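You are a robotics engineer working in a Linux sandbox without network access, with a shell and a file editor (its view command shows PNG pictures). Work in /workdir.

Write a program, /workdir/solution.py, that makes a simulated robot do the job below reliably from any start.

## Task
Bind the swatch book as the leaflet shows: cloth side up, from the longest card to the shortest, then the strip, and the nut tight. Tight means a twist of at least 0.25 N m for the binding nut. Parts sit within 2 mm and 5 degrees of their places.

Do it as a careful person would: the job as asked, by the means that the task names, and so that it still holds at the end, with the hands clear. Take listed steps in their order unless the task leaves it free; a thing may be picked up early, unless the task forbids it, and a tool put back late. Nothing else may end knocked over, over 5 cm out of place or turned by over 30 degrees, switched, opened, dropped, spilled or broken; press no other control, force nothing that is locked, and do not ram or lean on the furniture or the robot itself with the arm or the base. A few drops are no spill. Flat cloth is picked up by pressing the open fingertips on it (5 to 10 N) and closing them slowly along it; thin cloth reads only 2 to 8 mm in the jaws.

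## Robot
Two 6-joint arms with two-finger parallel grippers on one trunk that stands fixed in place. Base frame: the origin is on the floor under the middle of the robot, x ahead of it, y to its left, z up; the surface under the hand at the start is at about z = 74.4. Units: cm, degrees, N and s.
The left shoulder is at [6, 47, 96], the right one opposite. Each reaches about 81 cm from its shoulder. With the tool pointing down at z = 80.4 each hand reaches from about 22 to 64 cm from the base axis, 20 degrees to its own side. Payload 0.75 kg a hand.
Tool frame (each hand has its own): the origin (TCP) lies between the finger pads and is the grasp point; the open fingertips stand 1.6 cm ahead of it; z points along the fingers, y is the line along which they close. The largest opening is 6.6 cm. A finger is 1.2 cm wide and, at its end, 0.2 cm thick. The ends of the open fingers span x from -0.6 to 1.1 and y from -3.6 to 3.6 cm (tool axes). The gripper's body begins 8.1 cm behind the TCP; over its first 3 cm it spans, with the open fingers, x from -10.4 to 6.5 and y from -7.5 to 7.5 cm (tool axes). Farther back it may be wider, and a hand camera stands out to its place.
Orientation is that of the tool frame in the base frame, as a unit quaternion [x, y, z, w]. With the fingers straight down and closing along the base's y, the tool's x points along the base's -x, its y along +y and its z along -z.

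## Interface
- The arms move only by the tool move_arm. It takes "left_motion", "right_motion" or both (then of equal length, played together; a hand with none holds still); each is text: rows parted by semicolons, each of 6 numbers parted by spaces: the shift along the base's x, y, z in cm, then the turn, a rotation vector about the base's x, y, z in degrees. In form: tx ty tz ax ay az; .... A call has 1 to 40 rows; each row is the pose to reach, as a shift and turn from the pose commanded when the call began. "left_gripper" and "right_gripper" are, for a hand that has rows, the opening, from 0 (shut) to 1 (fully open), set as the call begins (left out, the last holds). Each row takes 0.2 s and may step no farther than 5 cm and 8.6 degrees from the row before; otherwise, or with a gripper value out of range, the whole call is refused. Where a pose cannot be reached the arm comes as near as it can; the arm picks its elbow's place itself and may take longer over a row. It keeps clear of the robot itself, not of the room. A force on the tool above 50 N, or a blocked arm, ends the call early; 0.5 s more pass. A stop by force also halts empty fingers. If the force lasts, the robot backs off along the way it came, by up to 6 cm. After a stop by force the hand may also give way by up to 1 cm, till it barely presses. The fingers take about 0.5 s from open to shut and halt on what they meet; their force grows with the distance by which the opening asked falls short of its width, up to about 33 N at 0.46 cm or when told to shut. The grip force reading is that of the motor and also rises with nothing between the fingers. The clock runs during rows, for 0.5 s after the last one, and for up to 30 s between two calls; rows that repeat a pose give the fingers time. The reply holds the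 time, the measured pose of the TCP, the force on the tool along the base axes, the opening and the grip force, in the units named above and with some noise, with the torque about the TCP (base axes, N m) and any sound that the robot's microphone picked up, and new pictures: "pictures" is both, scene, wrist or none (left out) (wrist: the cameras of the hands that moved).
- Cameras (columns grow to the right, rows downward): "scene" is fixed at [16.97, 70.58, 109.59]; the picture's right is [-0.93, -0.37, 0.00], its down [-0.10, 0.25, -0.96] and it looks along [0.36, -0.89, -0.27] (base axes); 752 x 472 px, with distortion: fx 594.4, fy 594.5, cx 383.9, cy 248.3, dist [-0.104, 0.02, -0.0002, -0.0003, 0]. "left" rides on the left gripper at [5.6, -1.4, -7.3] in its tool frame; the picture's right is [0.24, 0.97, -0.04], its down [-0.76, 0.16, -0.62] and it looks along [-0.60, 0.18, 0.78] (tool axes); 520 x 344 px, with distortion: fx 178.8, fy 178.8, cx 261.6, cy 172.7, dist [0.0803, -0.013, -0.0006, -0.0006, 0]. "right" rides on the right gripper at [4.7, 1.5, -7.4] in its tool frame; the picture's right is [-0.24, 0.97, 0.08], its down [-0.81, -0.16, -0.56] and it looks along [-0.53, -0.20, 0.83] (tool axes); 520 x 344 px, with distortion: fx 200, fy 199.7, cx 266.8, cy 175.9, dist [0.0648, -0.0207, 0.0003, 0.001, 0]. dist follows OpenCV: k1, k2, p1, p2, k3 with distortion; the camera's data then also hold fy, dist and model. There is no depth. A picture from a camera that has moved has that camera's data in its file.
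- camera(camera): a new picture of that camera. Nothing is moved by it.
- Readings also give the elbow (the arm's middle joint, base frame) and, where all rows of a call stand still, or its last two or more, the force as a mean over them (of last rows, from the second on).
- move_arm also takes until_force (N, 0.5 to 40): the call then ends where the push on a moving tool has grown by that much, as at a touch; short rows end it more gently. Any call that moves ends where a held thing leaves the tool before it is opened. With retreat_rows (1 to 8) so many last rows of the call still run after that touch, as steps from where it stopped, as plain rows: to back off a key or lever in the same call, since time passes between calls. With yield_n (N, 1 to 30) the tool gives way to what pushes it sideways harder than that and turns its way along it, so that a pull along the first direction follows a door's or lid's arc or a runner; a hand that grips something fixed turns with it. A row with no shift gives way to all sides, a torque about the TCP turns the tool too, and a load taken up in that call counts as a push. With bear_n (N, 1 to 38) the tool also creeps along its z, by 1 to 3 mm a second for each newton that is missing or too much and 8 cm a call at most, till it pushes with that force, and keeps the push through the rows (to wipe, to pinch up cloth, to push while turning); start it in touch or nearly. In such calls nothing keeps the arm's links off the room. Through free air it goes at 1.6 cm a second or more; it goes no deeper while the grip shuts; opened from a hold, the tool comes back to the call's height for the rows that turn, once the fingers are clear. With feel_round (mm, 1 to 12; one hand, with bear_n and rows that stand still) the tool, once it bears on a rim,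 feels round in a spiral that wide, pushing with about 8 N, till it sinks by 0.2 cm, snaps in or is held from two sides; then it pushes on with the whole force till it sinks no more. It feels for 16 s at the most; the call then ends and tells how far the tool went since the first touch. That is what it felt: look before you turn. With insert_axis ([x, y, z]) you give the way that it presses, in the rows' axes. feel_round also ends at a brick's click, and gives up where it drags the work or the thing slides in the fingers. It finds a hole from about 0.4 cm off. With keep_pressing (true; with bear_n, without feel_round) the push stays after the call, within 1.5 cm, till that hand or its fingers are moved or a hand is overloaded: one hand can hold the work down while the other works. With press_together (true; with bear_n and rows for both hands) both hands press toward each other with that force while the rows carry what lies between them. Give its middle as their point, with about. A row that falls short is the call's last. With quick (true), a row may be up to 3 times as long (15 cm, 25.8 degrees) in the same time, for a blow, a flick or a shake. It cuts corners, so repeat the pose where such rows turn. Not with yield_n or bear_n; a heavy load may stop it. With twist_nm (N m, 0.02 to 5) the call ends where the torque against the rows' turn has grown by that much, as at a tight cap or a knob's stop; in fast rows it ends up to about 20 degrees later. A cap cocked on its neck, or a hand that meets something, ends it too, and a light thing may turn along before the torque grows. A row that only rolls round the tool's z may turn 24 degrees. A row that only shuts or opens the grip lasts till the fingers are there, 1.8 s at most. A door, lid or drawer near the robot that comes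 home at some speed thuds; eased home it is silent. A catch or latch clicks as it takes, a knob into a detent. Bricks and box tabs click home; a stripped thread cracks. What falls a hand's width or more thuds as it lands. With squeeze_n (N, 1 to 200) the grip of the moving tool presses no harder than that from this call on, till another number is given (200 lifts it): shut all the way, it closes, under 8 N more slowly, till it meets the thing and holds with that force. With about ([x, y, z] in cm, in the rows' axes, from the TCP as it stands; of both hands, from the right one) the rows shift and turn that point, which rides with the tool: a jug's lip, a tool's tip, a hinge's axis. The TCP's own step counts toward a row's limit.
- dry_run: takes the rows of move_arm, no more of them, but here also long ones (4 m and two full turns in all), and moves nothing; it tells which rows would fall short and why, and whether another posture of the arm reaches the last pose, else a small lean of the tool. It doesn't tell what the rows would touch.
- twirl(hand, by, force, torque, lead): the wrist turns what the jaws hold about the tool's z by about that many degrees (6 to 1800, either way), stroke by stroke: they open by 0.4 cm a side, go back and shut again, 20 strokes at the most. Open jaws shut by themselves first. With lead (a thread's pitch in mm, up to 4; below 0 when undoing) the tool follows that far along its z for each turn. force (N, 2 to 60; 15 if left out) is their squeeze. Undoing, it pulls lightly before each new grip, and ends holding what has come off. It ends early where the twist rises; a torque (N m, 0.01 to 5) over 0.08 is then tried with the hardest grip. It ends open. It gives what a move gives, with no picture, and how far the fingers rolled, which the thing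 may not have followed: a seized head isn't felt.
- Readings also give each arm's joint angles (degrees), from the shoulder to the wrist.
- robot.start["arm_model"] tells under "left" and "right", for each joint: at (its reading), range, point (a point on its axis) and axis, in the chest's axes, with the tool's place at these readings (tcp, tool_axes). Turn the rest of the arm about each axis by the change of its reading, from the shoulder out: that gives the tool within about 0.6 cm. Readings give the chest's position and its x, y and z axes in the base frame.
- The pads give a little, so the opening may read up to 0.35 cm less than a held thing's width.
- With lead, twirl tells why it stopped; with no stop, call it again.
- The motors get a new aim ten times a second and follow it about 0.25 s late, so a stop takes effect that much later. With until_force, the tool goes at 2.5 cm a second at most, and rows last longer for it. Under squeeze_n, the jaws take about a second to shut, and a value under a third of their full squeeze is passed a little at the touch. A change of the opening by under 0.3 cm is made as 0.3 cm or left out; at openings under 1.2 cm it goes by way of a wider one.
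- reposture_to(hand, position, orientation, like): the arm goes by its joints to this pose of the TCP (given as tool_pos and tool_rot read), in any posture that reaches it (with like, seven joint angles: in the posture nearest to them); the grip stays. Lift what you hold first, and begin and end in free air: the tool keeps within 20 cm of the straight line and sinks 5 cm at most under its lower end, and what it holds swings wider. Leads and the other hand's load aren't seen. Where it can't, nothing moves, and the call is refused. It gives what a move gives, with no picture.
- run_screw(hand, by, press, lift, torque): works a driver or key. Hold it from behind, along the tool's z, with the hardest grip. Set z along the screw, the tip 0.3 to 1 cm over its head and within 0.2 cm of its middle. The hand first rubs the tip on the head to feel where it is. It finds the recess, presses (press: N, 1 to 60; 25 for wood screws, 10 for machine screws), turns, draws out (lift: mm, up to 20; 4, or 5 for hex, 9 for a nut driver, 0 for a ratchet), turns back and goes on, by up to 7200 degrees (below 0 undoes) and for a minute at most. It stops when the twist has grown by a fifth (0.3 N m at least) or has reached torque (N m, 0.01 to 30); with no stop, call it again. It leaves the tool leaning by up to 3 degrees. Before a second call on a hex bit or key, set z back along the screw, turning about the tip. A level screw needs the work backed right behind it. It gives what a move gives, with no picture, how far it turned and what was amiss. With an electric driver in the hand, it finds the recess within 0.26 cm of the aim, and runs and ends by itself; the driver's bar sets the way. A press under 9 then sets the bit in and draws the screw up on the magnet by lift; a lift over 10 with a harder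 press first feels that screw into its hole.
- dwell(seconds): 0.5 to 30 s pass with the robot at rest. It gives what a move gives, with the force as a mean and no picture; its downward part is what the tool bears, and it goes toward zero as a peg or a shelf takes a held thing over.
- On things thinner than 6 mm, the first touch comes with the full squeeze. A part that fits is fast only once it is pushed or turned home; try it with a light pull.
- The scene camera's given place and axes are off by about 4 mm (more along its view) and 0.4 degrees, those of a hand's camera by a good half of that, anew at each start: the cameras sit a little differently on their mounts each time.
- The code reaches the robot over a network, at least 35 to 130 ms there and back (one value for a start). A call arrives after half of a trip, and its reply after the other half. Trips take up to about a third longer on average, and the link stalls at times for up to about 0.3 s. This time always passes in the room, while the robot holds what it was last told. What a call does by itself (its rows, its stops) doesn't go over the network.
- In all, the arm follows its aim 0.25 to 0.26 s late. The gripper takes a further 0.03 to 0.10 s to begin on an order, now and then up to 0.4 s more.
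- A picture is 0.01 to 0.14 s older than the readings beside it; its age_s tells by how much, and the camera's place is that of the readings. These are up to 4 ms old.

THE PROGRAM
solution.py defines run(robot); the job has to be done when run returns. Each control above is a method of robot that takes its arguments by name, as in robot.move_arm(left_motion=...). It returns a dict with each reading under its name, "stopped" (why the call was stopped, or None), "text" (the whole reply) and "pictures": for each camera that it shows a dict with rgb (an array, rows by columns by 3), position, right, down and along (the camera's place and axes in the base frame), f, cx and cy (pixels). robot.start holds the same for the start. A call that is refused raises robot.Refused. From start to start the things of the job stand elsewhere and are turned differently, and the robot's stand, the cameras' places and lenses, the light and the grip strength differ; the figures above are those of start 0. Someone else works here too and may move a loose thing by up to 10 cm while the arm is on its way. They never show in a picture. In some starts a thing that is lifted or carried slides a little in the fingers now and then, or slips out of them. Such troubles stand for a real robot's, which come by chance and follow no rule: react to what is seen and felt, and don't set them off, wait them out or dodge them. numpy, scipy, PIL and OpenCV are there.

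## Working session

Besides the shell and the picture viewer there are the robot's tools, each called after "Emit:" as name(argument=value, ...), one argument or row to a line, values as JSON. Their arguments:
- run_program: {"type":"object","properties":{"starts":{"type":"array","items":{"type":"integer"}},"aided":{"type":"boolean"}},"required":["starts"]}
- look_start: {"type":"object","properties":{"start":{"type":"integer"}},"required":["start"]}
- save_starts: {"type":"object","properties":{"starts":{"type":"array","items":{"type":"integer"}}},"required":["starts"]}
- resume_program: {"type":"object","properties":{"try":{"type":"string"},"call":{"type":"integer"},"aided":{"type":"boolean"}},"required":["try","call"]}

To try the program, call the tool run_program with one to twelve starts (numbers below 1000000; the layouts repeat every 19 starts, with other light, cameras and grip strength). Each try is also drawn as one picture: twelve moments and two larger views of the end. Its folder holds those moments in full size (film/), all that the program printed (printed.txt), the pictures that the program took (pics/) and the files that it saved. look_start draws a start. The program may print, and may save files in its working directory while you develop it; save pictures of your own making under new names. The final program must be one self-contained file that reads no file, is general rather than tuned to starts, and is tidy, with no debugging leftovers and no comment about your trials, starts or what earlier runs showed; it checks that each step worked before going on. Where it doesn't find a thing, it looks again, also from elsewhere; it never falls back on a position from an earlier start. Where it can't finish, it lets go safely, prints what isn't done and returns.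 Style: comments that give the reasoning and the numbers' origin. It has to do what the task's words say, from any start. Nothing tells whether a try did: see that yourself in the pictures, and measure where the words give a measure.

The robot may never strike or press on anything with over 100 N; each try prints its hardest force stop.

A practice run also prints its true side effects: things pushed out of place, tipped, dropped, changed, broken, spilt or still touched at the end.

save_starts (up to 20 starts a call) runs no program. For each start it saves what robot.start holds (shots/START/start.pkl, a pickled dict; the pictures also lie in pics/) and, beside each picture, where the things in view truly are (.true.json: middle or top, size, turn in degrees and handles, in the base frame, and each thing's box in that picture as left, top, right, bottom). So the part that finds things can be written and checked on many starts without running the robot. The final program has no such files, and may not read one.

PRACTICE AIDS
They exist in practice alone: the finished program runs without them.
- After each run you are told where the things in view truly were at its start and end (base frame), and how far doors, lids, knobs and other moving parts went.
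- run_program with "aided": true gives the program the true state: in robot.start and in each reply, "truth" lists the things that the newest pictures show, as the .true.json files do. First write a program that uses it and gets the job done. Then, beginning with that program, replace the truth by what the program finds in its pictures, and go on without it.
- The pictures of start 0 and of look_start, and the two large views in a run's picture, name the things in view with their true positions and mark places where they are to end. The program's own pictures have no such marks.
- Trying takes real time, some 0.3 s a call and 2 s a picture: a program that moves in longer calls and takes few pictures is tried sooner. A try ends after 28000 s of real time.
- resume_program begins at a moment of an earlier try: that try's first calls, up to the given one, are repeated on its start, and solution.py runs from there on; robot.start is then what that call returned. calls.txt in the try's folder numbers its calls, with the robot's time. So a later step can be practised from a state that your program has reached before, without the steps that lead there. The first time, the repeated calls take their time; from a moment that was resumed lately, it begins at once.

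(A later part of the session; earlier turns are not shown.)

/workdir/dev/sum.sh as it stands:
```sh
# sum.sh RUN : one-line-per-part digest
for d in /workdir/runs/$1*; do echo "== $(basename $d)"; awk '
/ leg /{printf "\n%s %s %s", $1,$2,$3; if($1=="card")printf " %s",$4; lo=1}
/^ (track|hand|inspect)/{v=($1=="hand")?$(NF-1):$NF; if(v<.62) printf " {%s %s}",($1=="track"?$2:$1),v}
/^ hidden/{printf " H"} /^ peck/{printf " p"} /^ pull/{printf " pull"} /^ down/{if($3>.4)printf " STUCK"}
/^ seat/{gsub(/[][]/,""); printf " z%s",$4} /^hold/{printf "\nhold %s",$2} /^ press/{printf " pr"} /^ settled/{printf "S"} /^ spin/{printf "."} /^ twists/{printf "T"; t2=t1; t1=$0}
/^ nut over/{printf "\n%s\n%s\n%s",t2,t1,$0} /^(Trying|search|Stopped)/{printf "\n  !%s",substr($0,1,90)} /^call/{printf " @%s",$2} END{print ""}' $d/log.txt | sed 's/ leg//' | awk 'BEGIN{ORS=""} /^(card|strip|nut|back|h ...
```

Emit:
run_program(
  starts=[57,58,59,60,61,62,63,64,65,66,67,68],
  aided=true,
)

```text
start 57: the program ran to its end; ended at 1010 s after 724 calls; force stops 0; side effects: none; picture: runs/032_start57/film.png
truly, at the start (base frame, cm): swatch book back middle [48.1, -1.4, 76.6], turned -94.0 degrees; green satin swatch middle [55.0, -11.3, 76.3], turned -87.0 degrees; cream cotton swatch middle [43.7, 16.6, 76.3], turned 85.0 degrees; red satin swatch middle [57.8, -19.5, 76.3], turned 102.0 degrees; grey wool swatch middle [43.6, -19.8, 76.3], turned -87.0 degrees; purple lining swatch middle [58.8, 16.5, 76.3], turned -73.0 degrees; black crepe swatch middle [41.1, -11.3, 76.3], turned 97.0 degrees; binding strip middle [55.3, 7.7, 76.5], turned -88.0 degrees; binding nut middle [45.9, -27.9, 75.1], turned -15.0 degrees; card rest middle [50.0, 11.9,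 75.3], turned -88.0 degrees; card rest middle [50.6, -15.6, 75.3], turned -87.0 degrees; orange tray middle [56.3, -37.5, 75.7], turned -29.0 degrees; jar lid middle [52.8, 33.7, 75.6], turned -106.0 degrees
truly, at the end (base frame, cm): swatch book back middle [45.2, -1.4, 76.6], turned 89.0 degrees; green satin swatch middle [44.8, -1.3, 75.1], turned 90.0 degrees; cream cotton swatch middle [43.8, -1.3, 75.4], turned 90.0 degrees; red satin swatch middle [42.7, -1.3, 75.7], turned 89.0 degrees; grey wool swatch middle [41.7, -1.3, 76.0], turned 89.0 degrees; purple lining swatch middle [40.7, -1.3, 76.3], turned 89.0 degrees; black crepe swatch middle [39.6, -1.3, 76.6], turned 89.0 degrees; binding strip middle [37.7, -1.3, 77.2], turned -91.0 degrees; binding nut middle [37.7, -1.3, 78.3], turned 92.0 degrees; jar lid middle [52.8, 33.7, 75.6], turned -106.0 degrees; puffer bulb middle [53.6, 43.9, 77.4], turned -92.0 degrees; card rest middle [50.6, -15.6, 75.3], turned -87.0 degrees; orange tray middle [56.3, -37.5, 75.7], turned -29.0 degrees; card rest middle [50.0, 11.9, 75.3], turned -88.0 degrees; tension nut middle [46.4, -60.9, 75.2], turned -57.0 degrees
VERDICT ok [] ['The swatch book is bound.']

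start 58: the program ran to its end; ended at 876 s after 588 calls; force stops 0; side effects: none; picture: runs/032_start58/film.png
truly, at the start (base frame, cm): swatch book back middle [37.5, -3.2, 75.7], turned 109.0 degrees; green satin swatch middle [49.1, 22.1, 75.5], turned 98.0 degrees; cream cotton swatch middle [39.9, -18.1, 75.5], turned 98.0 degrees; red satin swatch middle [51.3, 14.2, 75.5], turned 98.0 degrees; grey wool swatch middle [35.5, 13.6, 75.5], turned 79.0 degrees; purple lining swatch middle [55.0, -16.1, 75.5], turned 103.0 degrees; black crepe swatch middle [33.3, 22.1, 75.5], turned 76.0 degrees; binding strip middle [51.5, -25.6, 75.7], turned -118.0 degrees; binding nut middle [46.0, -21.3, 74.8], turned 179.0 degrees; card rest middle [43.8, 17.8, 74.5], turned -89.0 degrees; card rest middle [47.0, -21.5, 74.5], turned -82.0 degrees; jar lid middle [46.4, 34.8, 74.8], turned -78.0 degrees; nozzle slider middle [33.0, 38.7, 74.9], turned -111.0 degrees; orange tray middle [45.3, -41.8, 74.8], turned -45.0 degrees; puffer bulb middle [57.2, 36.4, 76.4], turned -124.0 degrees; chalk jar middle [44.0, 47.1, 76.0], turned -59.0 degrees
truly, at the end (base frame, cm): swatch book back middle [37.6, -2.8, 75.7], turned 103.0 degrees; green satin swatch middle [37.3, -2.9, 74.3], turned 103.0 degrees; cream cotton swatch middle [36.3, -3.2, 74.5], turned 102.0 degrees; red satin swatch middle [35.4, -3.4, 74.8], turned 101.0 degrees; grey wool swatch middle [34.4, -3.5, 75.1], turned 103.0 degrees; purple lining swatch middle [33.4, -3.7, 75.4], turned 104.0 degrees; black crepe swatch middle [32.5, -3.9, 75.7], turned 104.0 degrees; binding strip middle [30.6, -4.3, 76.2], turned -78.0 degrees; binding nut middle [30.6, -4.4,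 77.3], turned -33.0 degrees; nozzle slider middle [33.0, 38.7, 74.9], turned -111.0 degrees; jar lid middle [46.4, 34.8, 74.8], turned -78.0 degrees; chalk jar middle [44.0, 47.1, 76.0], turned -59.0 degrees; orange tray middle [45.3, -41.8, 74.8], turned -45.0 degrees; card rest middle [43.8, 17.8, 74.5], turned -89.0 degrees; tension nut middle [29.9, -59.3, 74.4], turned -140.0 degrees; card rest middle [47.0, -21.5, 74.5], turned -82.0 degrees
VERDICT ok ['stopped in row 6 (right hand): the held thing '] ['The swatch book is bound.']

start 59: the program ran to its end; ended at 1050 s after 743 calls; force stops 0; side effects: none; picture: runs/032_start59/film.png
truly, at the start (base frame, cm): swatch book back middle [47.7, 6.1, 75.8], turned -104.0 degrees; green satin swatch middle [47.1, 30.3, 75.6], turned 86.0 degrees; cream cotton swatch middle [34.3, -0.5, 75.6], turned -118.0 degrees; red satin swatch middle [48.5, 21.4, 75.6], turned -94.0 degrees; grey wool swatch middle [33.6, 22.6, 75.6], turned -91.0 degrees; purple lining swatch middle [48.6, -5.8, 75.6], turned 53.0 degrees; black crepe swatch middle [32.5, 31.9, 75.6], turned 94.0 degrees; binding strip middle [39.7, -11.6, 75.9], turned 0.0 degrees; binding nut middle [52.0, -18.3, 74.5], turned 145.0 degrees; card rest middle [41.6, 26.6, 74.6], turned -94.0 degrees; card rest middle [38.4, -7.3, 74.6], turned -110.0 degrees; jar lid middle [44.6, 47.4, 75.0], turned -113.0 degrees; puffer bulb middle [54.4, 44.6, 76.8], turned -69.0 degrees; chalk jar middle [48.8, 52.7, 76.3], turned -89.0 degrees; orange tray middle [36.3, -32.8, 75.1], turned -84.0 degrees; nozzle slider middle [37.4, 56.3, 75.2], turned -57.0 degrees
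truly, at the end (base frame, cm): swatch book back middle [45.1, 6.0, 75.8], turned 65.0 degrees; green satin swatch middle [44.8, 6.3, 74.4], turned 66.0 degrees; cream cotton swatch middle [43.9, 6.6, 74.7], turned 65.0 degrees; red satin swatch middle [43.0, 7.1, 75.0], turned 66.0 degrees; grey wool swatch middle [42.1, 7.4, 75.3], turned 65.0 degrees; purple lining swatch middle [41.3, 7.8, 75.6], turned 65.0 degrees; black crepe swatch middle [40.4, 8.2, 75.9], turned 65.0 degrees; binding strip middle [38.7, 9.1, 76.4], turned 65.0 degrees; binding nut middle [38.6, 9.1, 77.5], turned 3.0 degrees; tension nut middle [23.2, -46.4, 74.5], turned -94.0 degrees; orange tray middle [36.3, -32.8, 75.1], turned -84.0 degrees; card rest middle [41.6, 26.6, 74.6], turned -94.0 degrees; jar lid middle [44.6, 47.4, 75.0], turned -113.0 degrees; nozzle slider middle [37.4, 56.3, 75.2], turned -57.0 degrees; bobbin winder middle [37.5, -56.5, 78.7], turned -48.0 degrees; chalk jar middle [48.8, 52.7, 76.3], turned -89.0 degrees
VERDICT ok ['the back is not where it was', 'the card 5 did not go onto the post'] ['The swatch book is bound.']

start 60: the program ran to its end; ended at 910 s after 602 calls; force stops 0; side effects: none; picture: runs/032_start60/film.png
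truly, at the start (base frame, cm): swatch book back middle [51.6, 4.0, 75.2], turned -92.0 degrees; green satin swatch middle [57.8, 23.4, 74.8], turned -114.0 degrees; cream cotton swatch middle [40.3, -10.6, 74.8], turned 79.0 degrees; red satin swatch middle [58.0, 14.0, 74.8], turned -112.0 degrees; grey wool swatch middle [43.3, 17.5, 74.8], turned 88.0 degrees; purple lining swatch middle [56.4, -11.9, 74.8], turned -90.0 degrees; black crepe swatch middle [43.5, 26.6, 74.8], turned 84.0 degrees; binding strip middle [50.2, -20.7, 75.0], turned 81.0 degrees; binding nut middle [36.6, -18.5, 75.4], turned 123.0 degrees; card rest middle [46.5, -15.5, 73.8], turned -96.0 degrees; card rest middle [51.9, 20.2, 73.8], turned -104.0 degrees; orange tray middle [37.8, -38.9, 74.3], turned -95.0 degrees; tension nut middle [33.0, -49.4, 73.8], turned -134.0 degrees; jar lid middle [57.0, 36.4, 74.2], turned -57.0 degrees; chalk jar middle [54.5, 44.1, 75.4], turned -90.0 degrees
truly, at the end (base frame, cm): swatch book back middle [42.6, 3.6, 75.2], turned 120.0 degrees; green satin swatch middle [42.3, 3.5, 73.7], turned 120.0 degrees; cream cotton swatch middle [41.5, 3.0, 74.0], turned 120.0 degrees; red satin swatch middle [40.6, 2.4, 74.3], turned 120.0 degrees; grey wool swatch middle [39.7, 1.9, 74.6], turned 120.0 degrees; purple lining swatch middle [38.8, 1.4, 74.9], turned 120.0 degrees; black crepe swatch middle [37.9, 0.8, 75.2], turned 119.0 degrees; binding strip middle [36.1, -0.2, 75.8], turned 119.0 degrees; binding nut middle [36.1, -0.2, 76.9], turned -10.0 degrees; orange tray middle [37.8, -38.9, 74.3], turned -95.0 degrees; tension nut middle [33.0, -49.4, 73.8], turned -134.0 degrees; nozzle slider middle [46.5, 49.6, 74.3], turned -134.0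 degrees; card rest middle [46.3, -16.3, 73.8], turned -94.0 degrees; card rest middle [51.9, 20.2, 73.8], turned -104.0 degrees; chalk jar middle [54.5, 44.1, 75.4], turned -90.0 degrees; jar lid middle [57.0, 36.4, 74.2], turned -57.0 degrees
VERDICT ok [] ['The swatch book is bound.']

start 61: the program ran to its end; ended at 845 s after 580 calls; force stops 0; side effects: none; picture: runs/032_start61/film.png
truly, at the start (base frame, cm): swatch book back middle [46.1, -11.9, 76.0], turned -108.0 degrees; green satin swatch middle [59.6, 2.5, 75.8], turned 73.0 degrees; cream cotton swatch middle [40.0, -20.3, 75.8], turned -107.0 degrees; red satin swatch middle [58.9, -7.4, 75.8], turned -108.0 degrees; grey wool swatch middle [44.2, -2.5, 75.8], turned -109.0 degrees; purple lining swatch middle [55.5, -23.9, 75.8], turned 85.0 degrees; black crepe swatch middle [44.9, 7.0, 75.8], turned 64.0 degrees; binding strip middle [51.9, -31.3, 76.1], turned 173.0 degrees; binding nut middle [42.4, -41.7, 74.7], turned 174.0 degrees; orange tray middle [41.3, -52.2, 75.3], turned -84.0 degrees; card rest middle [45.5, -26.3, 74.8], turned -104.0 degrees; card rest middle [53.5, -0.5, 74.8], turned -108.0 degrees; chalk jar middle [49.3, 26.4, 76.4], turned -57.0 degrees; jar lid middle [54.6, 22.5, 75.2], turned -52.0 degrees; nozzle slider middle [45.4, 33.8, 75.3], turned -142.0 degrees; puffer bulb middle [59.3, 31.6, 76.8], turned -106.0 degrees
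truly, at the end (base frame, cm): swatch book back middle [33.2, -4.1, 76.0], turned -3.0 degrees; green satin swatch middle [33.4, -3.8, 74.6], turned -2.0 degrees; cream cotton swatch middle [33.4, -2.8, 74.9], turned -2.0 degrees; red satin swatch middle [33.4, -1.9, 75.2], turned -2.0 degrees; grey wool swatch middle [33.4, -0.9, 75.5], turned -2.0 degrees; purple lining swatch middle [33.5, 0.0, 75.7], turned -2.0 degrees; black crepe swatch middle [33.4, 0.9, 76.0], turned -2.0 degrees; binding strip middle [33.5, 2.8, 76.5], turned 177.0 degrees; binding nut middle [33.5, 2.8, 77.6], turned -172.0 degrees; card rest middle [45.5, -26.3, 74.8], turned -104.0 degrees; orange tray middle [41.3, -52.2, 75.3], turned -84.0 degrees; chalk jar middle [49.3, 26.4, 76.4], turned -57.0 degrees; tension nut middle [26.3, -66.5, 74.7], turned -47.0 degrees; jar lid middle [54.6, 22.5, 75.2], turned -52.0 degrees; puffer bulb middle [59.3, 31.6, 76.8], turned -106.0 degrees
VERDICT ok [] ['The swatch book is bound.']

start 62: the program ran to its end; ended at 1059 s after 681 calls; force stops 0; side effects: none; picture: runs/032_start62/film.png
truly, at the start (base frame, cm): swatch book back middle [43.4, -12.8, 76.7], turned -75.0 degrees; green satin swatch middle [55.2, 8.8, 76.2], turned 57.0 degrees; cream cotton swatch middle [41.6, -25.0, 76.2], turned -104.0 degrees; red satin swatch middle [50.9, 0.5, 76.2], turned -127.0 degrees; grey wool swatch middle [39.8, 10.1, 76.2], turned -138.0 degrees; purple lining swatch middle [57.0, -26.4, 76.2], turned 94.0 degrees; black crepe swatch middle [43.4, 18.8, 76.2], turned -138.0 degrees; binding strip middle [52.2, -34.2, 76.4], turned -152.0 degrees; binding nut middle [30.2, -24.0, 75.2], turned -13.0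 degrees; card rest middle [48.0, -30.0, 75.2], turned -96.0 degrees; card rest middle [48.6, 8.7, 75.2], turned -130.0 degrees; orange tray middle [37.8, -52.5, 75.7], turned -107.0 degrees; jar lid middle [48.0, 26.3, 75.7], turned -108.0 degrees; nozzle slider middle [43.5, 34.9, 75.8], turned -95.0 degrees
truly, at the end (base frame, cm): swatch book back middle [35.6, -8.1, 76.7], turned -6.0 degrees; green satin swatch middle [35.7, -7.8, 75.1], turned -6.0 degrees; cream cotton swatch middle [35.8, -6.7, 75.5], turned -6.0 degrees; red satin swatch middle [35.9, -5.7, 75.8], turned -6.0 degrees; grey wool swatch middle [36.0, -4.6, 76.1], turned -6.0 degrees; purple lining swatch middle [36.1, -3.5, 76.4], turned -6.0 degrees; black crepe swatch middle [36.2, -2.5, 76.7], turned -6.0 degrees; binding strip middle [36.4, -0.4, 77.3], turned 174.0 degrees; binding nut middle [36.4, -0.4, 78.5], turned -41.0 degrees; nozzle slider middle [43.5, 34.9, 75.8], turned -95.0 degrees; orange tray middle [37.8, -52.5, 75.7], turned -107.0 degrees; card rest middle [48.2, -29.9, 75.2], turned -96.0 degrees; jar lid middle [48.0, 26.3, 75.7], turned -108.0 degrees; tension nut middle [30.0, -65.9, 75.3], turned -52.0 degrees; chalk jar middle [58.2, 35.1, 76.9], turned -111.0 degrees; card rest middle [48.6, 8.7, 75.2], turned -130.0 degrees
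VERDICT ok ['the back is not where it was'] ['The swatch book is bound.']

start 63: the program ran to its end; ended at 889 s after 626 calls; force stops 0; side effects: none; picture: runs/032_start63/film.png
truly, at the start (base frame, cm): swatch book back middle [47.3, -3.1, 75.2], turned -67.0 degrees; green satin swatch middle [51.9, 19.0, 74.7], turned 93.0 degrees; cream cotton swatch middle [39.5, -20.4, 74.7], turned 89.0 degrees; red satin swatch middle [53.0, 9.5, 74.7], turned 99.0 degrees; grey wool swatch middle [39.2, 8.9, 74.7], turned 102.0 degrees; purple lining swatch middle [54.5, -19.8, 74.7], turned -81.0 degrees; black crepe swatch middle [37.4, 19.0, 74.7], turned 81.0 degrees; binding strip middle [52.3, -28.4, 74.9], turned -124.0 degrees; binding nut middle [57.4, -27.8, 75.3], turned -36.0 degrees; card rest middle [46.2, -24.6, 73.8], turned -87.0 degrees; card rest middle [46.7, 14.0, 73.8], turned -90.0 degrees; orange tray middle [50.9, -45.4, 74.3], turned -123.0 degrees; jar lid middle [46.7, 31.6, 74.3], turned -40.0 degrees; puffer bulb middle [52.9, 30.7, 76.0], turned -95.0 degrees; nozzle slider middle [34.9, 35.1, 74.4], turned -80.0 degrees; leaflet middle [79.6, -13.8, 86.7], turned -91.0 degrees
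truly, at the end (base frame, cm): swatch book back middle [43.2, -4.6, 75.2], turned 83.0 degrees; green satin swatch middle [42.8, -4.4, 73.7], turned 83.0 degrees; cream cotton swatch middle [41.7, -4.3, 74.0], turned 83.0 degrees; red satin swatch middle [40.7, -4.3, 74.3], turned 83.0 degrees; grey wool swatch middle [39.6, -4.1, 74.7], turned 83.0 degrees; purple lining swatch middle [38.6, -4.0, 75.0], turned 83.0 degrees; black crepe swatch middle [37.6, -3.8, 75.3], turned 83.0 degrees; binding strip middle [35.5, -3.6, 75.9], turned -97.0 degrees; binding nut middle [35.5, -3.6, 77.0], turned -124.0 degrees; nozzle slider middle [34.9, 35.1, 74.4], turned -80.0 degrees; jar lid middle [46.7, 31.6, 74.3], turned -40.0 degrees; card rest middle [46.2, -24.6, 73.8], turned -87.0 degrees; tension nut middle [34.0, -58.9, 73.8], turned -124.0 degrees; puffer bulb middle [52.9, 30.7, 76.0], turned -95.0 degrees; chalk jar middle [51.9, 41.1, 75.5], turned -90.0 degrees; orange tray middle [50.9, -45.4, 74.3], turned -123.0 degrees
VERDICT ok [] ['The swatch book is bound.']

start 64: the program ran to its end; ended at 951 s after 658 calls; force stops 0; side effects: none; picture: runs/032_start64/film.png
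truly, at the start (base frame, cm): swatch book back middle [48.2, -7.9, 75.6], turned -88.0 degrees; green satin swatch middle [55.9, 17.0, 75.2], turned -79.0 degrees; cream cotton swatch middle [44.5, -23.2, 75.2], turned -89.0 degrees; red satin swatch middle [58.8, 8.1, 75.2], turned -84.0 degrees; grey wool swatch middle [44.3, 6.3, 75.2], turned -90.0 degrees; purple lining swatch middle [59.5, -22.2, 75.2], turned 101.0 degrees; black crepe swatch middle [41.6, 15.4, 75.2], turned 94.0 degrees; binding strip middle [56.7, -31.8, 75.5], turned -87.0 degrees; binding nut middle [32.3, -0.2, 74.2], turned -177.0 degrees; card rest middle [51.1, -27.3, 74.3], turned -87.0 degrees; card rest middle [51.6, 12.1, 74.3], turned -84.0 degrees; jar lid middle [50.8, 25.6, 74.7], turned -69.0 degrees; nozzle slider middle [39.0, 38.1, 74.9], turned -34.0 degrees; chalk jar middle [50.5, 34.5, 76.0], turned -119.0 degrees; orange tray middle [48.6, -49.3, 74.8], turned -90.0 degrees; puffer bulb middle [60.6, 30.9, 76.4], turned -31.0 degrees
truly, at the end (base frame, cm): swatch book back middle [37.6, -8.1, 75.6], turned -4.0 degrees; green satin swatch middle [37.9, -7.7, 74.2], turned -2.0 degrees; cream cotton swatch middle [37.7, -6.6, 74.5], turned -4.0 degrees; red satin swatch middle [37.7, -5.7, 74.8], turned -4.0 degrees; grey wool swatch middle [37.8, -4.6, 75.1], turned -4.0 degrees; purple lining swatch middle [37.9, -3.6, 75.4], turned -4.0 degrees; black crepe swatch middle [38.0, -2.6, 75.7], turned -4.0 degrees; binding strip middle [38.1, -0.6, 76.2], turned 176.0 degrees; binding nut middle [38.1, -0.6, 77.4], turned -173.0 degrees; nozzle slider middle [39.0, 38.1, 74.9], turned -34.0 degrees; chalk jar middle [50.5, 34.5, 76.0], turned -119.0 degrees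; jar lid middle [50.8, 25.6, 74.7], turned -69.0 degrees; card rest middle [51.1, -27.3, 74.3], turned -87.0 degrees; orange tray middle [48.6, -49.3, 74.8], turned -90.0 degrees; hem marker foot middle [50.8, 51.2, 76.1], turned -90.0 degrees; card rest middle [51.6, 12.1, 74.3], turned -84.0 degrees
VERDICT ok [] ['The swatch book is bound.']

start 65: the program ran to its end; ended at 934 s after 627 calls; force stops 0; side effects: none; picture: runs/032_start65/film.png
truly, at the start (base frame, cm): swatch book back middle [45.9, 4.9, 77.0], turned -95.0 degrees; green satin swatch middle [47.3, 29.3, 76.7], turned -61.0 degrees; cream cotton swatch middle [39.8, -10.6, 76.7], turned -69.0 degrees; red satin swatch middle [51.9, 20.8, 76.7], turned -76.0 degrees; grey wool swatch middle [38.7, 15.8, 76.7], turned 116.0 degrees; purple lining swatch middle [53.4, -4.0, 76.7], turned 107.0 degrees; black crepe swatch middle [33.3, 23.8, 76.7], turned -85.0 degrees; binding strip middle [55.0, -14.8, 77.0], turned -128.0 degrees; binding nut middle [38.4, -17.1, 76.1], turned -94.0 degrees; card rest middle [47.3, -12.0, 75.8], turned -68.0 degrees; card rest middle [44.2, 23.0, 75.8], turned -70.0 degrees; orange tray middle [41.4, -32.8, 76.1], turned -37.0 degrees; tension nut middle [35.6, -45.0, 75.7], turned -97.0 degrees; puffer bulb middle [48.9, 44.4, 77.9], turned -125.0 degrees; nozzle slider middle [32.3, 46.6, 76.3], turned -80.0 degrees; jar lid middle [41.9, 48.1, 76.2], turned -91.0 degrees
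truly, at the end (base frame, cm): swatch book back middle [39.1, 0.8, 77.0], turned 123.0 degrees; green satin swatch middle [38.9, 0.5, 75.6], turned 122.0 degrees; cream cotton swatch middle [38.1, 0.1, 75.9], turned 122.0 degrees; red satin swatch middle [37.2, -0.5, 76.2], turned 122.0 degrees; grey wool swatch middle [36.4, -1.0, 76.4], turned 122.0 degrees; purple lining swatch middle [35.6, -1.5, 76.7], turned 123.0 degrees; black crepe swatch middle [34.8, -2.0, 77.0], turned 124.0 degrees; binding strip middle [33.2, -3.0, 77.5], turned -56.0 degrees; binding nut middle [33.2, -3.0, 78.6], turned -42.0 degrees; nozzle slider middle [32.3, 46.6, 76.3], turned -80.0 degrees; tension nut middle [35.6, -45.0, 75.7], turned -97.0 degrees; orange tray middle [41.4, -32.8, 76.1], turned -37.0 degrees; jar lid middle [41.9, 48.1, 76.2], turned -91.0 degrees; card rest middle [44.2, 23.1, 75.8], turned -70.0 degrees; chalk jar middle [37.8, 56.3, 77.4], turned -142.0 degrees; puffer bulb middle [48.9, 44.4, 77.9], turned -125.0 degrees
VERDICT ok ['the fingers did not get down beside the nut'] ['The swatch book is bound.']

start 66: the program did not end by itself; ended at 69 s after 42 calls; force stops 0; side effects: none; picture: runs/032_start66/film.png
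truly, at the start (base frame, cm): swatch book back middle [34.8, 7.9, 76.8], turned -80.0 degrees; green satin swatch middle [30.2, -11.6, 76.6], turned 77.0 degrees; cream cotton swatch middle [42.4, 19.5, 76.6], turned -95.0 degrees; red satin swatch middle [29.4, -2.8, 76.6], turned -110.0 degrees; grey wool swatch middle [44.3, -5.5, 76.6], turned -104.0 degrees; purple lining swatch middle [26.8, 18.8, 76.6], turned 98.0 degrees; black crepe swatch middle [44.8, -14.3, 76.6], turned 88.0 degrees; binding strip middle [29.7, 28.4, 76.8], turned -97.0 degrees; binding nut middle [24.3, -21.3, 75.5], turned 96.0 degrees; card rest middle [35.9, -8.3, 75.7], turned 78.0 degrees; orange tray middle [29.9, -35.3, 76.1], turned -122.0 degrees; card rest middle [35.6, 23.6, 75.7], turned 93.0 degrees; bobbin winder middle [38.0, -51.9, 79.6], turned -99.0 degrees; tension nut middle [26.5, -52.8, 75.6], turned -111.0 degrees; leaflet middle [66.7, 15.0, 89.0], turned -75.0 degrees; puffer bulb middle [37.9, 46.3, 77.9], turned -78.0 degrees
truly, at the end (base frame, cm): swatch book back middle [34.8, 7.9, 76.8], turned -80.0 degrees; green satin swatch middle [30.2, -11.6, 76.6], turned 77.0 degrees; cream cotton swatch middle [42.4, 19.5, 76.6], turned -95.0 degrees; red satin swatch middle [29.4, -2.8, 76.6], turned -110.0 degrees; grey wool swatch middle [44.3, -5.5, 76.6], turned -104.0 degrees; purple lining swatch middle [26.8, 18.8, 76.6], turned 98.0 degrees; black crepe swatch middle [44.8, -14.3, 76.6], turned 88.0 degrees; binding strip middle [29.7, 28.4, 76.8], turned -97.0 degrees; binding nut middle [24.3, -21.3, 75.5], turned 96.0 degrees; card rest middle [35.6, 23.6, 75.7], turned 93.0 degrees; orange tray middle [29.9, -35.3, 76.1], turned -122.0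 degrees; leaflet middle [66.7, 15.0, 89.0], turned -75.0 degrees; tension nut middle [26.5, -52.8, 75.6], turned -111.0 degrees; puffer bulb middle [37.9, 46.3, 77.9], turned -78.0 degrees; bobbin winder middle [38.0, -51.9, 79.6], turned -99.0 degrees; jar lid middle [30.8, 45.5, 76.1], turned -50.0 degrees

start 67: the program ran to its end; ended at 1049 s after 695 calls; force stops 0; side effects: none; picture: runs/032_start67/film.png
truly, at the start (base frame, cm): swatch book back middle [45.5, 7.2, 76.2], turned -82.0 degrees; green satin swatch middle [56.3, -7.8, 76.0], turned -110.0 degrees; cream cotton swatch middle [44.0, 25.7, 76.0], turned -80.0 degrees; red satin swatch middle [55.1, -17.4, 76.0], turned 69.0 degrees; grey wool swatch middle [41.5, -12.4, 76.0], turned -104.0 degrees; purple lining swatch middle [58.5, 27.0, 76.0], turned -84.0 degrees; black crepe swatch middle [42.6, -3.0, 76.0], turned -104.0 degrees; binding strip middle [57.2, 17.2, 76.2], turned -154.0 degrees; binding nut middle [34.3, -14.8, 74.8], turned 38.0 degrees; card rest middle [50.7, 21.2, 75.0], turned -84.0 degrees; card rest middle [50.3, -10.5, 75.0], turned -109.0 degrees; nozzle slider middle [35.4, 44.9, 75.5], turned -45.0 degrees; jar lid middle [44.9, 44.6, 75.3], turned -40.0 degrees; orange tray middle [43.4, -31.0, 75.4], turned -91.0 degrees; puffer bulb middle [56.2, 43.1, 77.1], turned -76.0 degrees; chalk jar middle [51.6, 51.7, 76.6], turned -96.0 degrees
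truly, at the end (base frame, cm): swatch book back middle [37.6, 7.8, 76.2], turned -161.0 degrees; green satin swatch middle [37.7, 7.4, 74.7], turned -161.0 degrees; cream cotton swatch middle [38.0, 6.5, 75.0], turned -161.0 degrees; red satin swatch middle [38.4, 5.6, 75.3], turned -161.0 degrees; grey wool swatch middle [38.8, 4.7, 75.6], turned -161.0 degrees; purple lining swatch middle [39.1, 3.8, 75.9], turned -161.0 degrees; black crepe swatch middle [39.4, 2.9, 76.2], turned -161.0 degrees; binding strip middle [40.1, 1.0, 76.7], turned 20.0 degrees; binding nut middle [40.0, 1.0, 77.8], turned 163.0 degrees; nozzle slider middle [35.4, 44.9, 75.5], turned -45.0 degrees; tension nut middle [35.7, -48.1, 74.8], turned -136.0 degrees; orange tray middle [43.4, -31.0, 75.4], turned -91.0 degrees; card rest middle [51.9, 21.8, 75.0], turned -83.0 degrees; chalk jar middle [51.6, 51.7, 76.6], turned -96.0 degrees; puffer bulb middle [56.2, 43.1, 77.1], turned -76.0 degrees; card rest middle [53.6, -11.2, 75.0], turned -117.0 degrees
VERDICT ok ['the nut is not where it was', 'the back is not where it was'] ['The swatch book is bound.']

start 68: the program ran to its end; ended at 646 s after 408 calls; force stops 0; side effects: none; picture: runs/032_start68/film.png
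truly, at the start (base frame, cm): swatch book back middle [38.1, -6.5, 75.2], turned -100.0 degrees; green satin swatch middle [38.0, 14.9, 74.8], turned 97.0 degrees; cream cotton swatch middle [27.3, -23.5, 74.8], turned 89.0 degrees; red satin swatch middle [39.4, 4.9, 74.8], turned 95.0 degrees; grey wool swatch middle [25.6, 4.7, 74.8], turned 94.0 degrees; purple lining swatch middle [41.5, -27.4, 74.8], turned 65.0 degrees; black crepe swatch middle [23.7, 14.8, 74.8], turned 85.0 degrees; binding strip middle [35.8, -34.9, 75.1], turned -105.0 degrees; binding nut middle [43.8, -23.8, 74.0], turned -99.0 degrees; card rest middle [33.0, 9.8, 73.8], turned -91.0 degrees; card rest middle [32.0, -29.0, 73.8], turned -105.0 degrees; leaflet middle [62.4, -23.8, 86.7], turned -99.0 degrees; jar lid middle [43.4, 27.0, 74.2], turned -146.0 degrees; chalk jar middle [36.2, 34.5, 75.4], turned -118.0 degrees; orange tray middle [24.1, -47.8, 74.3], turned -46.0 degrees; puffer bulb middle [50.2, 33.9, 75.8], turned -106.0 degrees
truly, at the end (base frame, cm): swatch book back middle [35.2, -8.2, 75.2], turned 61.0 degrees; green satin swatch middle [34.9, -8.0, 73.7], turned 62.0 degrees; cream cotton swatch middle [34.1, -7.5, 74.0], turned 62.0 degrees; red satin swatch middle [33.0, -7.1, 74.3], turned 61.0 degrees; grey wool swatch middle [32.1, -6.4, 74.6], turned 61.0 degrees; purple lining swatch middle [31.3, -6.0, 74.9], turned 62.0 degrees; black crepe swatch middle [28.4, 24.9, 74.4], turned 128.0 degrees; binding strip middle [35.8, -34.9, 75.1], turned -105.0 degrees; binding nut middle [43.8, -23.8, 74.0], turned -99.0 degrees; nozzle slider middle [29.5, 39.4, 74.3], turned -139.0 degrees; card rest middle [32.0, -29.1, 73.8], turned -105.0 degrees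; chalk jar middle [36.2, 34.5, 75.4], turned -118.0 degrees; orange tray middle [24.1, -47.8, 74.3], turned -46.0 degrees; jar lid middle [43.2, 28.9, 74.2], turned -144.0 degrees; card rest middle [36.6, 17.8, 73.8], turned -86.0 degrees; puffer bulb middle [50.2, 33.9, 75.8], turned -106.0 degrees
VERDICT  black OFF  strip OFF  nut OFF  ['the card 1 is not where it was', 'the card 3 is not where it was', 'the card 4 is not where it was', 'the card 4 is not where it was', 'the card 6 is not where it was'] ['Stopped: dev abort. Not done: card 6, strip, nut, tightening.']
```

```bash
cd /workdir; ls -la --time-style=full-iso runs/032_start66/ | head -20; cat runs/032_start66/printed.txt | tail; cat runs/032_start66/log.txt; tail -3 runs/032_start66/calls.txt | cut -c1-200; free -m; cat /sys/fs/cgroup/memory.max /sys/fs/cgroup/memory.events 2>/dev/null; df -h /workdir | tail -1
```

```text
total 1604
drwxr-xr-x  4 agent agent    4096 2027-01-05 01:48:28.029073273 +0000 .
drwxr-xr-x 85 agent agent    4096 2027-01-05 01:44:12.737062505 +0000 ..
-rw-r--r--  1 agent agent     790 1970-01-01 00:00:00.000000000 +0000 calls.txt
drwxr-xr-x  2 agent agent    4096 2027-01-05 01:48:27.965073270 +0000 film
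-rw-r--r--  1 agent agent 1521176 1970-01-01 00:00:00.000000000 +0000 film.png
-rw-r--r--  1 agent agent      33 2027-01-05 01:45:59.862100992 +0000 log.txt
drwxr-xr-x  2 agent agent    4096 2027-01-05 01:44:54.074599867 +0000 pics
-rw-r--r--  1 agent agent       0 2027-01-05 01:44:10.789062423 +0000 printed.txt
-rw-r--r--  1 agent agent   92124 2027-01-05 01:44:10.387372570 +0000 solution.py
back [(0.18, np.float64(0.925))]
40 65.0 s move_arm
41 68.2 s move_arm
42 69.0 s move_arm
               total        used        free      shared  buff/cache   available
Mem:            3984         282        3785          13          82        3702
Swap:              0           0           0
/dev/vda        252G  6.9G   75G   9% /
```

```bash
cd /workdir && grep -vE '^ (down|peck|true|hand)' runs/032_start68/log.txt | cut -c1-150 | head -90; cat runs/032_start68/printed.txt | cut -c1-300
```

```text
back [(0.25, np.float64(1.048))]
back leg 0.0 right [-0.3 0. 3.84 -0. 0. 0. ] False call 43
 track back [ 0.04 0.02 0.01 -0.12] 0.97
 track back [-0.03 -0.03 0.01 -0.04] 0.97
 track back [-0.01 -0. 0.01 -0.05] 0.97
 err [-0.06 -0. 0.08] [2.1, 3.3, 3.1] lack 0.00
card 1 leg 0.0 left [-0.6 0. 0.89 -0. 0. 0. ] False call 74
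 track card 1 [ 0.16 -0.09 0. 0.45] 0.08
Trying again: the card 1 is not where it was
 truth [('swatch book', [35.0, -8.4, 75.2], 62.0, 0), ('green satin', [39.3, 24.3, 74.8], 102.0, 0), ('cream cotto', [27.3, -23.5, 74.8], 89.0, 0), ('
call 79
search card 1 None [ 31.92 22.78 74.82 -0. -0. -167.85]
card 1 leg 0.0 left [-0.6 0. 0.89 -0. 0. 0. ] False call 92
 track card 1 [-0.06 -0.03 0.01 -0.05] 0.80
 track card 1 [ 0. -0.01 0.02 0.02] 0.77
 track card 1 [-0.02 -0. 0. -0.01] 0.70
 err [0.14 0.18 0.11] [-2.0, 2.0, 3.0] lack 0.00
 track back [-0.01 0.02 0.02 14.61] 0.98
 track back [ 0. -0.07 0.02 0.17] 0.97
 track back [ 0.12 -0.02 0.01 0.02] 0.90
 inspect 0.94
 seat [ 0.06 0.03 0.14 0.49 -0.53 0.65]
card 2 leg 4.8 right [-4.78 0. 0.89 -0. 0. 0. ] [ 35. -44. 73.1 0. 0. 108. ] call 127
 track card 2 [ 0.03 0.01 -0.02 -0.02] 0.74
 track card 2 [-0.06 0. -0. 0.15] 0.67
 track card 2 [ 0.02 0. 0. -0.01] 0.56
 err [-0.06 0.04 0.07] [2.6, 0.9, 3.2] lack 0.00
card 2 leg 0.0 right [-0.6 0. 0.89 -0. 0. 0. ] False call 151
 track card 2 [-0.05 0.06 0.02 0.15] 0.67
 track card 2 [-0.02 0.03 0.03 0.01] 0.65
 track card 2 [-0.04 -0.02 0.03 0.1 ] 0.57
 err [-0. -0.06 -0.36] [-8.9, -0.7, 24.1] lack 0.24
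 track back [0.07 0.04 0.03 0.49] 0.91
 track back [-0.05 -0.01 0.02 -0.25] 0.85
 track back [-0.08 0.02 0. 0.03] 0.76
 inspect 0.63
 seat [-0.07 -0.08 0.12 0.01 -0.59 0.28]
card 3 leg 0.0 left [-0.6 0. 0.89 -0. 0. 0. ] False call 184
 track card 3 [-0.11 -0.2 0. 0.55] 0.02
Trying again: the card 3 is not where it was
 truth [('swatch book', [35.1, -8.4, 75.2], 62.0, 0), ('green satin', [34.7, -8.2, 73.7], 63.0, 0), ('cream cotto', [33.9, -7.7, 74.0], 63.0, 0), ('re
call 191
search card 3 None [ 36.85 16.17 74.74 0. 0. 178.76]
card 3 leg 0.0 left [-0.6 0. 0.89 -0. 0. 0. ] False call 204
 track card 3 [-0.03 -0. 0.02 -0.21] 0.79
 track card 3 [ 0.01 -0. 0.02 0.08] 0.72
 track card 3 [-0.02 -0.03 0.02 -0.14] 0.71
 err [-0.06 -0.02 -0.02] [-6.4, 4.9, 2.9] lack 0.00
 track back [ 0.02 -0.03 0.03 0.69] 0.78
 track back [ 0.02 -0.03 0.02 -0.47] 0.68
 track back [-0.08 0.03 0.01 -0.19] 0.62
 inspect 0.69
 seat [-0.02 0.04 0.16 -0.32 -0.36 -0.49]
card 4 leg 4.6 left [-4.77 0. 0.89 -0. 0. 0. ] [ 28. 22. 73.1 -0. -0. -96. ] call 237
 track card 4 [-0. 0.02 -0. -0.04] 0.01
Trying again: the card 4 is not where it was
 truth [('swatch book', [35.1, -8.3, 75.2], 62.0, 0), ('green satin', [34.8, -8.1, 73.7], 62.0, 0), ('cream cotto', [34.0, -7.5, 74.0], 62.0, 0), ('re
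call 240
search card 4 None [ 23.94 12.89 74.92 -0. -0. -156.8 ]
card 4 leg 4.3 left [ -6.25 -0. 0.89 -0. -0. 180. ] [ 28. 22. 73.1 -0. -0. -96. ] call 253
 track card 4 [-0.03 -0.02 -0. -0.11] 0.96
 track card 4 [ 0.01 -0.01 -0.03 -0.01] 0.95
 track card 4 [ 0.02 -0.01 0.01 0.03] 0.93
 err [0.02 0.04 0.1 ] [1.0, -0.5, 2.4] lack 0.00
card 4 leg 0.0 left [-0.6 0. 0.89 -0. 0. 0. ] False call 276
 track card 4 [-1.29 0.66 0. 4.58] 0.27
Trying again: the card 4 is not where it was
 truth [('swatch book', [35.1, -8.3, 75.2], 62.0, 0), ('green satin', [34.8, -8.1, 73.7], 62.0, 0), ('cream cotto', [34.0, -7.5, 74.0], 62.0, 0), ('re
call 283
search card 4 None [ 28.07 22.31 76.01 -14.3 -13.3 -94.84]
card 4 leg 0.0 left [-0.6 0. 0.89 -0. 0. 0. ] False call 297
 track card 4 [-0.14 0.02 0.06 -0.21] 0.82
 track card 4 [ 0. -0.01 0.03 -0.13] 0.84
 track card 4 [-0.01 0.03 0.02 0.06] 0.82
 err [ 0.01 -0.1 0.06] [-0.9, 1.4, 4.5] lack 0.00
 track back [0.02 0.03 0.01 0.11] 0.87
 track back [-0.01 -0.04 0.01 -0.22] 0.87
 track back [ 0.14 -0.07 0. -0.08] 0.89
 track back [-0.1 -0.02 0.01 -0.11] 0.69
 inspect 0.86
 seat [ 0.07 -0.08 0.11 0.4 -0.6 -0.13]
card 5 leg 0.0 right [-0.6 0. 0.89 -0. 0. 0. ] False call 331
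 track card 5 [0.01 0.1 0.01 0.01] 0.89
 track card 5 [-0.01 -0.01 0.03 0.13] 0.88
 track card 5 [ 0.05 -0.03 0.03 0.12] 0.80
 err [-0.05 0.05 -0. ] [2.0, 0.8, 3.4] lack 0.00
 track back [0.08 0.03 0.03 0.13] 0.78
 track back [-0.05 -0.03 0.01 -0.26] 0.81
 track back [-0.14 0. 0.01 -0.05] 0.77
 inspect 0.83
VERDICT  black OFF  strip OFF  nut OFF  ['the card 1 is not where it was', 'the card 3 is not where it was', 'the card 4 is not where it was', 'the card 4 is not where it was', 'the card 6 is not where it was'] ['Stopped: dev abort. Not done: card 6, strip, nut, tightening.']
```

```bash
cd /workdir && sh dev/sum.sh 032 | grep -v "twists" | cut -c1-520
```

```text
== 032_start57
 | back 7.4 | back 0.0 | card 1 5.1 {hand 0.46} | card 1 0.0 p z0.08 | card 2 0.5 {hand 0.60} p p z0.07 | card 3 0.0 {hand 0.55} {hand 0.59} p z0.12 | card 4 0.0 p z0.09 | card 5 5.6 | card 5 1.2 p z0.01 | card 6 0.0 p z0.11 | strip 2.7 p p p z0.15 | nut 0.0 p p pull z0.5 | hold 7.1 pr pr pr pr prS.S....S..S...S..S........S..STSTTSTTTTTTT
 nut over strip 0.28
== 032_start58
 | card 1 0.1 p p z0.05 | card 2 0.0
  !Trying again: stopped in row 6 (right hand): the held thing left the tool; the commanded p @94
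  !search card 2 None [ 33.5 -19.02 75.55 -0. -0. -171.91] | card 2 0.0 p z0.08 | card 3 0.1 {hand 0.60} p p z0.02 | card 4 0.1 p p p z0.06 | card 5 0.0 {hand 0.60} p p p p z0.06 | card 6 0.1 p z0.04 | strip 0.0 p p z0.11 | nut 0.0 p p pull z0.53 | hold 0.4 pr pr pr pr prS.....S....S........S.... {back 0.57}ST {back 0.61}TT
 nut over strip -0.32
== 032_start59
 | back 1.3 {back 0.06}
  !Trying again: the back is not where it was @46
  !search back None [ 59.01 10.19 74.11 -0. 0. -20. ] | back 1.1 | card 1 0.0 p z0.16 | card 2 0.6 p H z0.16 | card 3 0.0 p H z0.24 | card 4 0.0 p p z0.17 | card 5 5.3 {back 0.56} p {back 0.56} p p {back 0.61} p {back 0.56} p {back 0.57} {back 0.49} p {back 0.57} p p {back 0.57}
  !Trying again: the card 5 did not go onto the post @323
  !search card 5 None [28.94 14.93 74.16 0. 0. 77.25] | card 5 0.0 p p z0.13 | card 6 0.0 {back 0.58} p z0.18 | strip 2.8 p p STUCK {back 0.61} STUCK {back 0.61} z0.22 | nut 5.5 | nut 0.0 {nut 0.61} {back 0.57} p p pull {back 0.52} p p pull z0.69 | hold 2.3 pr pr pr pr pr prS. {back 0.60}..... {back 0.57}. {back 0.58}. {back 0.57}. {back 0.60}. {back 0.61}. {back 0.60}.S.... {back 0.59}....STTTT
 nut over strip -0.01
== 032_start60
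 | back 4.7 H H | card 1 6.1 | card 1 0.4 p p z0.1 | card 2 0.0 {hand 0.55} {hand 0.61} p z0.08 | card 3 5.2 | card 3 0.0 p p z0.1 | card 4 0.0 p z0.03 | card 5 4.7 | card 5 0.0 p p z0.07 | card 6 0.0 p z0.03 | strip 0.0 p z0.11 | nut 0.0 p p pull z0.71 | hold 0.1 pr pr pr prS........S....S......STTST
 nut over strip 0.08
== 032_start61
 | back 0.0 | card 1 3.8 p p {hand 0.59} p {hand 0.60} p p {hand 0.58} z0.01 | card 2 0.0 p p z-0.01 | card 3 7.9 | card 3 0.0 p p z0.02 | card 4 1.9 p z0.06 | card 5 0.0 p z0.08 | card 6 0.0 p p z0.06 | strip 0.0 p p z0.06 | nut 0.0 p p pull z0.25 | hold 0.3 prS.........S......S.TTT
 nut over strip -0.09
== 032_start62
 | back 0.1 {back 0.18}
  !Trying again: the back is not where it was @52
  !search back None False
  !search back 0 [47.1 -8.4 74.86 -0. 0. 12.4 ] | back 0.0 | card 1 0.0 p p p z0.05 | card 2 0.0 {hand 0.58} p z0.05 | card 3 5.8 | card 3 0.0 p p STUCK STUCK STUCK H z0.06 | card 4 5.3 | card 4 0.0 p z0.05 | card 5 0.0 p z0.06 | card 6 2.9 p z0.13 | strip 0.0 {strip 0.58} p z0.16 | nut 0.0 {hand 0.60} p pull {inspect 0.60} z0.21 | hold 0.0 prS. {back 0.59}. {back 0.60}... {back 0.60}... {back 0.60}...S. {back 0.58}. {back 0.57}. {back 0.57}. {back 0.59}. {back 0.58}ST {back 0.59}T {back 0.58}STST
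 nut over strip -0.04
== 032_start63
 | back 2.7 | card 1 0.1 p z0.15 | card 2 0.0 {hand 0.61} p p p p z0.05 | card 3 0.1 {hand 0.60} p z0.12 | card 4 0.1 p z0.04 | card 5 0.3 p z0.09 | card 6 0.2 p p z0.11 | strip 0.0 p p z0.21 | nut 0.0 p p pull z0.64 | hold 0.3 pr pr pr prS.S.S..S..S..S..S.S...S.S..STSTTTTTTSTSTST
 nut over strip -0.18
== 032_start64
 | back 1.3 | card 1 5.1 | card 1 0.2 p p z0.13 | card 2 0.0 p p z0.03 | card 3 6.0 | card 3 0.3 p z0.07 | card 4 0.9 p z0.08 | card 5 0.0 p p p z0.04 | card 6 0.3 p p z0.1 | strip 0.0 p z0.13 | nut 0.0 p p pull z0.49 | hold 0.0 prS..S.S....S......S......STTSTT
 nut over strip -0.03
== 032_start65
 | back 1.2 | card 1 0.0 p p z0.07 | card 2 0.0 {hand 0.54} {hand 0.54} p p {hand 0.51} z0.03 | card 3 0.0 {hand 0.54} {hand 0.56} p {hand 0.60} H z0.04 | card 4 0.0 {hand 0.60} p p z0.09 | card 5 2.0 p p z0.02 | card 6 0.0 {hand 0.61} p p z-0.01 | strip 0.3 p p z0.1 | nut 0.0
  !Trying again: the fingers did not get down beside the nut @353
  !search nut None [ 38.84 -17.03 76.72 0. 0. 0.1 ] | nut 0.0 p p pull z0.28 | hold 0.4 pr pr pr prS. {back 0.59}. {back 0.55}. {back 0.55}. {back 0.58}. {back 0.59}. {back 0.57}. {back 0.59}.....S....STTTTTTTTTT
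 nut over strip -0.32
== 032_start66

== 032_start67
 | back 0.5 | card 1 5.6 | card 1 0.0 p z0.1 | card 2 0.0 p p z0.13 | card 3 0.0 p p p z0.07 | card 4 0.0 p z0.11 | card 5 0.3 p z0.1 | card 6 0.3 p z0.15 | strip 0.3 p p z-0.06 | nut 0.0 {nut 0.21}
  !Trying again: the nut is not where it was @380
  !search nut None [ 41.13 -21.08 75.52 6.24 0.39 0.01] | nut 0.4 p p pull p p pull z0.67 | hold 0.1 pr pr {back 0.55}S. {back 0.52}S. {back 0.51}S. {back 0.27}
  !Trying again: the back is not where it was @493
  !search back None [ 39.89 1.32 74.52 -0.15 -0.56 -69.05] | hold 0.1 pr prS..S......S......S..S.ST {back 0.59}TTT
 nut over strip 0.14
== 032_start68
 | back 0.0 {hand 0.20} | card 1 0.0 {card 0.08}
  !Trying again: the card 1 is not where it was @79
  !search card 1 None [ 31.92 22.78 74.82 -0. -0. -167.85] | card 1 0.0 {hand 0.58} {hand 0.60} p z0.14 | card 2 4.8 {card 0.56} {hand 0.53} {hand 0.49} | card 2 0.0 {card 0.57} {hand 0.41} {hand 0.45} p p {hand 0.38} z0.12 | card 3 0.0 {card 0.02}
  !Trying again: the card 3 is not where it was @191
  !search card 3 None [ 36.85 16.17 74.74 0. 0. 178.76] | card 3 0.0 {hand 0.56} {hand 0.56} {hand 0.59} p {hand 0.60} z0.16 | card 4 4.6 {card 0.01}
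  !Trying again: the card 4 is not where it was @240
  !search card 4 None [ 23.94 12.89 74.92 -0. -0. -156.8 ] | card 4 4.3 | card 4 0.0 {card 0.27}
  !Trying again: the card 4 is not where it was @283
  !search card 4 None [ 28.07 22.31 76.01 -14.3 -13.3 -94.84] | card 4 0.0 {hand 0.58} {hand 0.56} p STUCK z0.11 | card 5 0.0 p p z0.09 | card 6 4.4 {card 0.11}
  !Trying again: the card 6 is not where it was @370
  !search card 6 None [ 22.75 23.38 74.84 -0. -0. -179.97] | card 6 4.1 {hand 0.59} | card 6 0.0 {card 0.25}
  !Trying again: the card 6 is not where it was @407
  !Stopped: dev abort. Not done: card 6, strip, nut, tightening.
```

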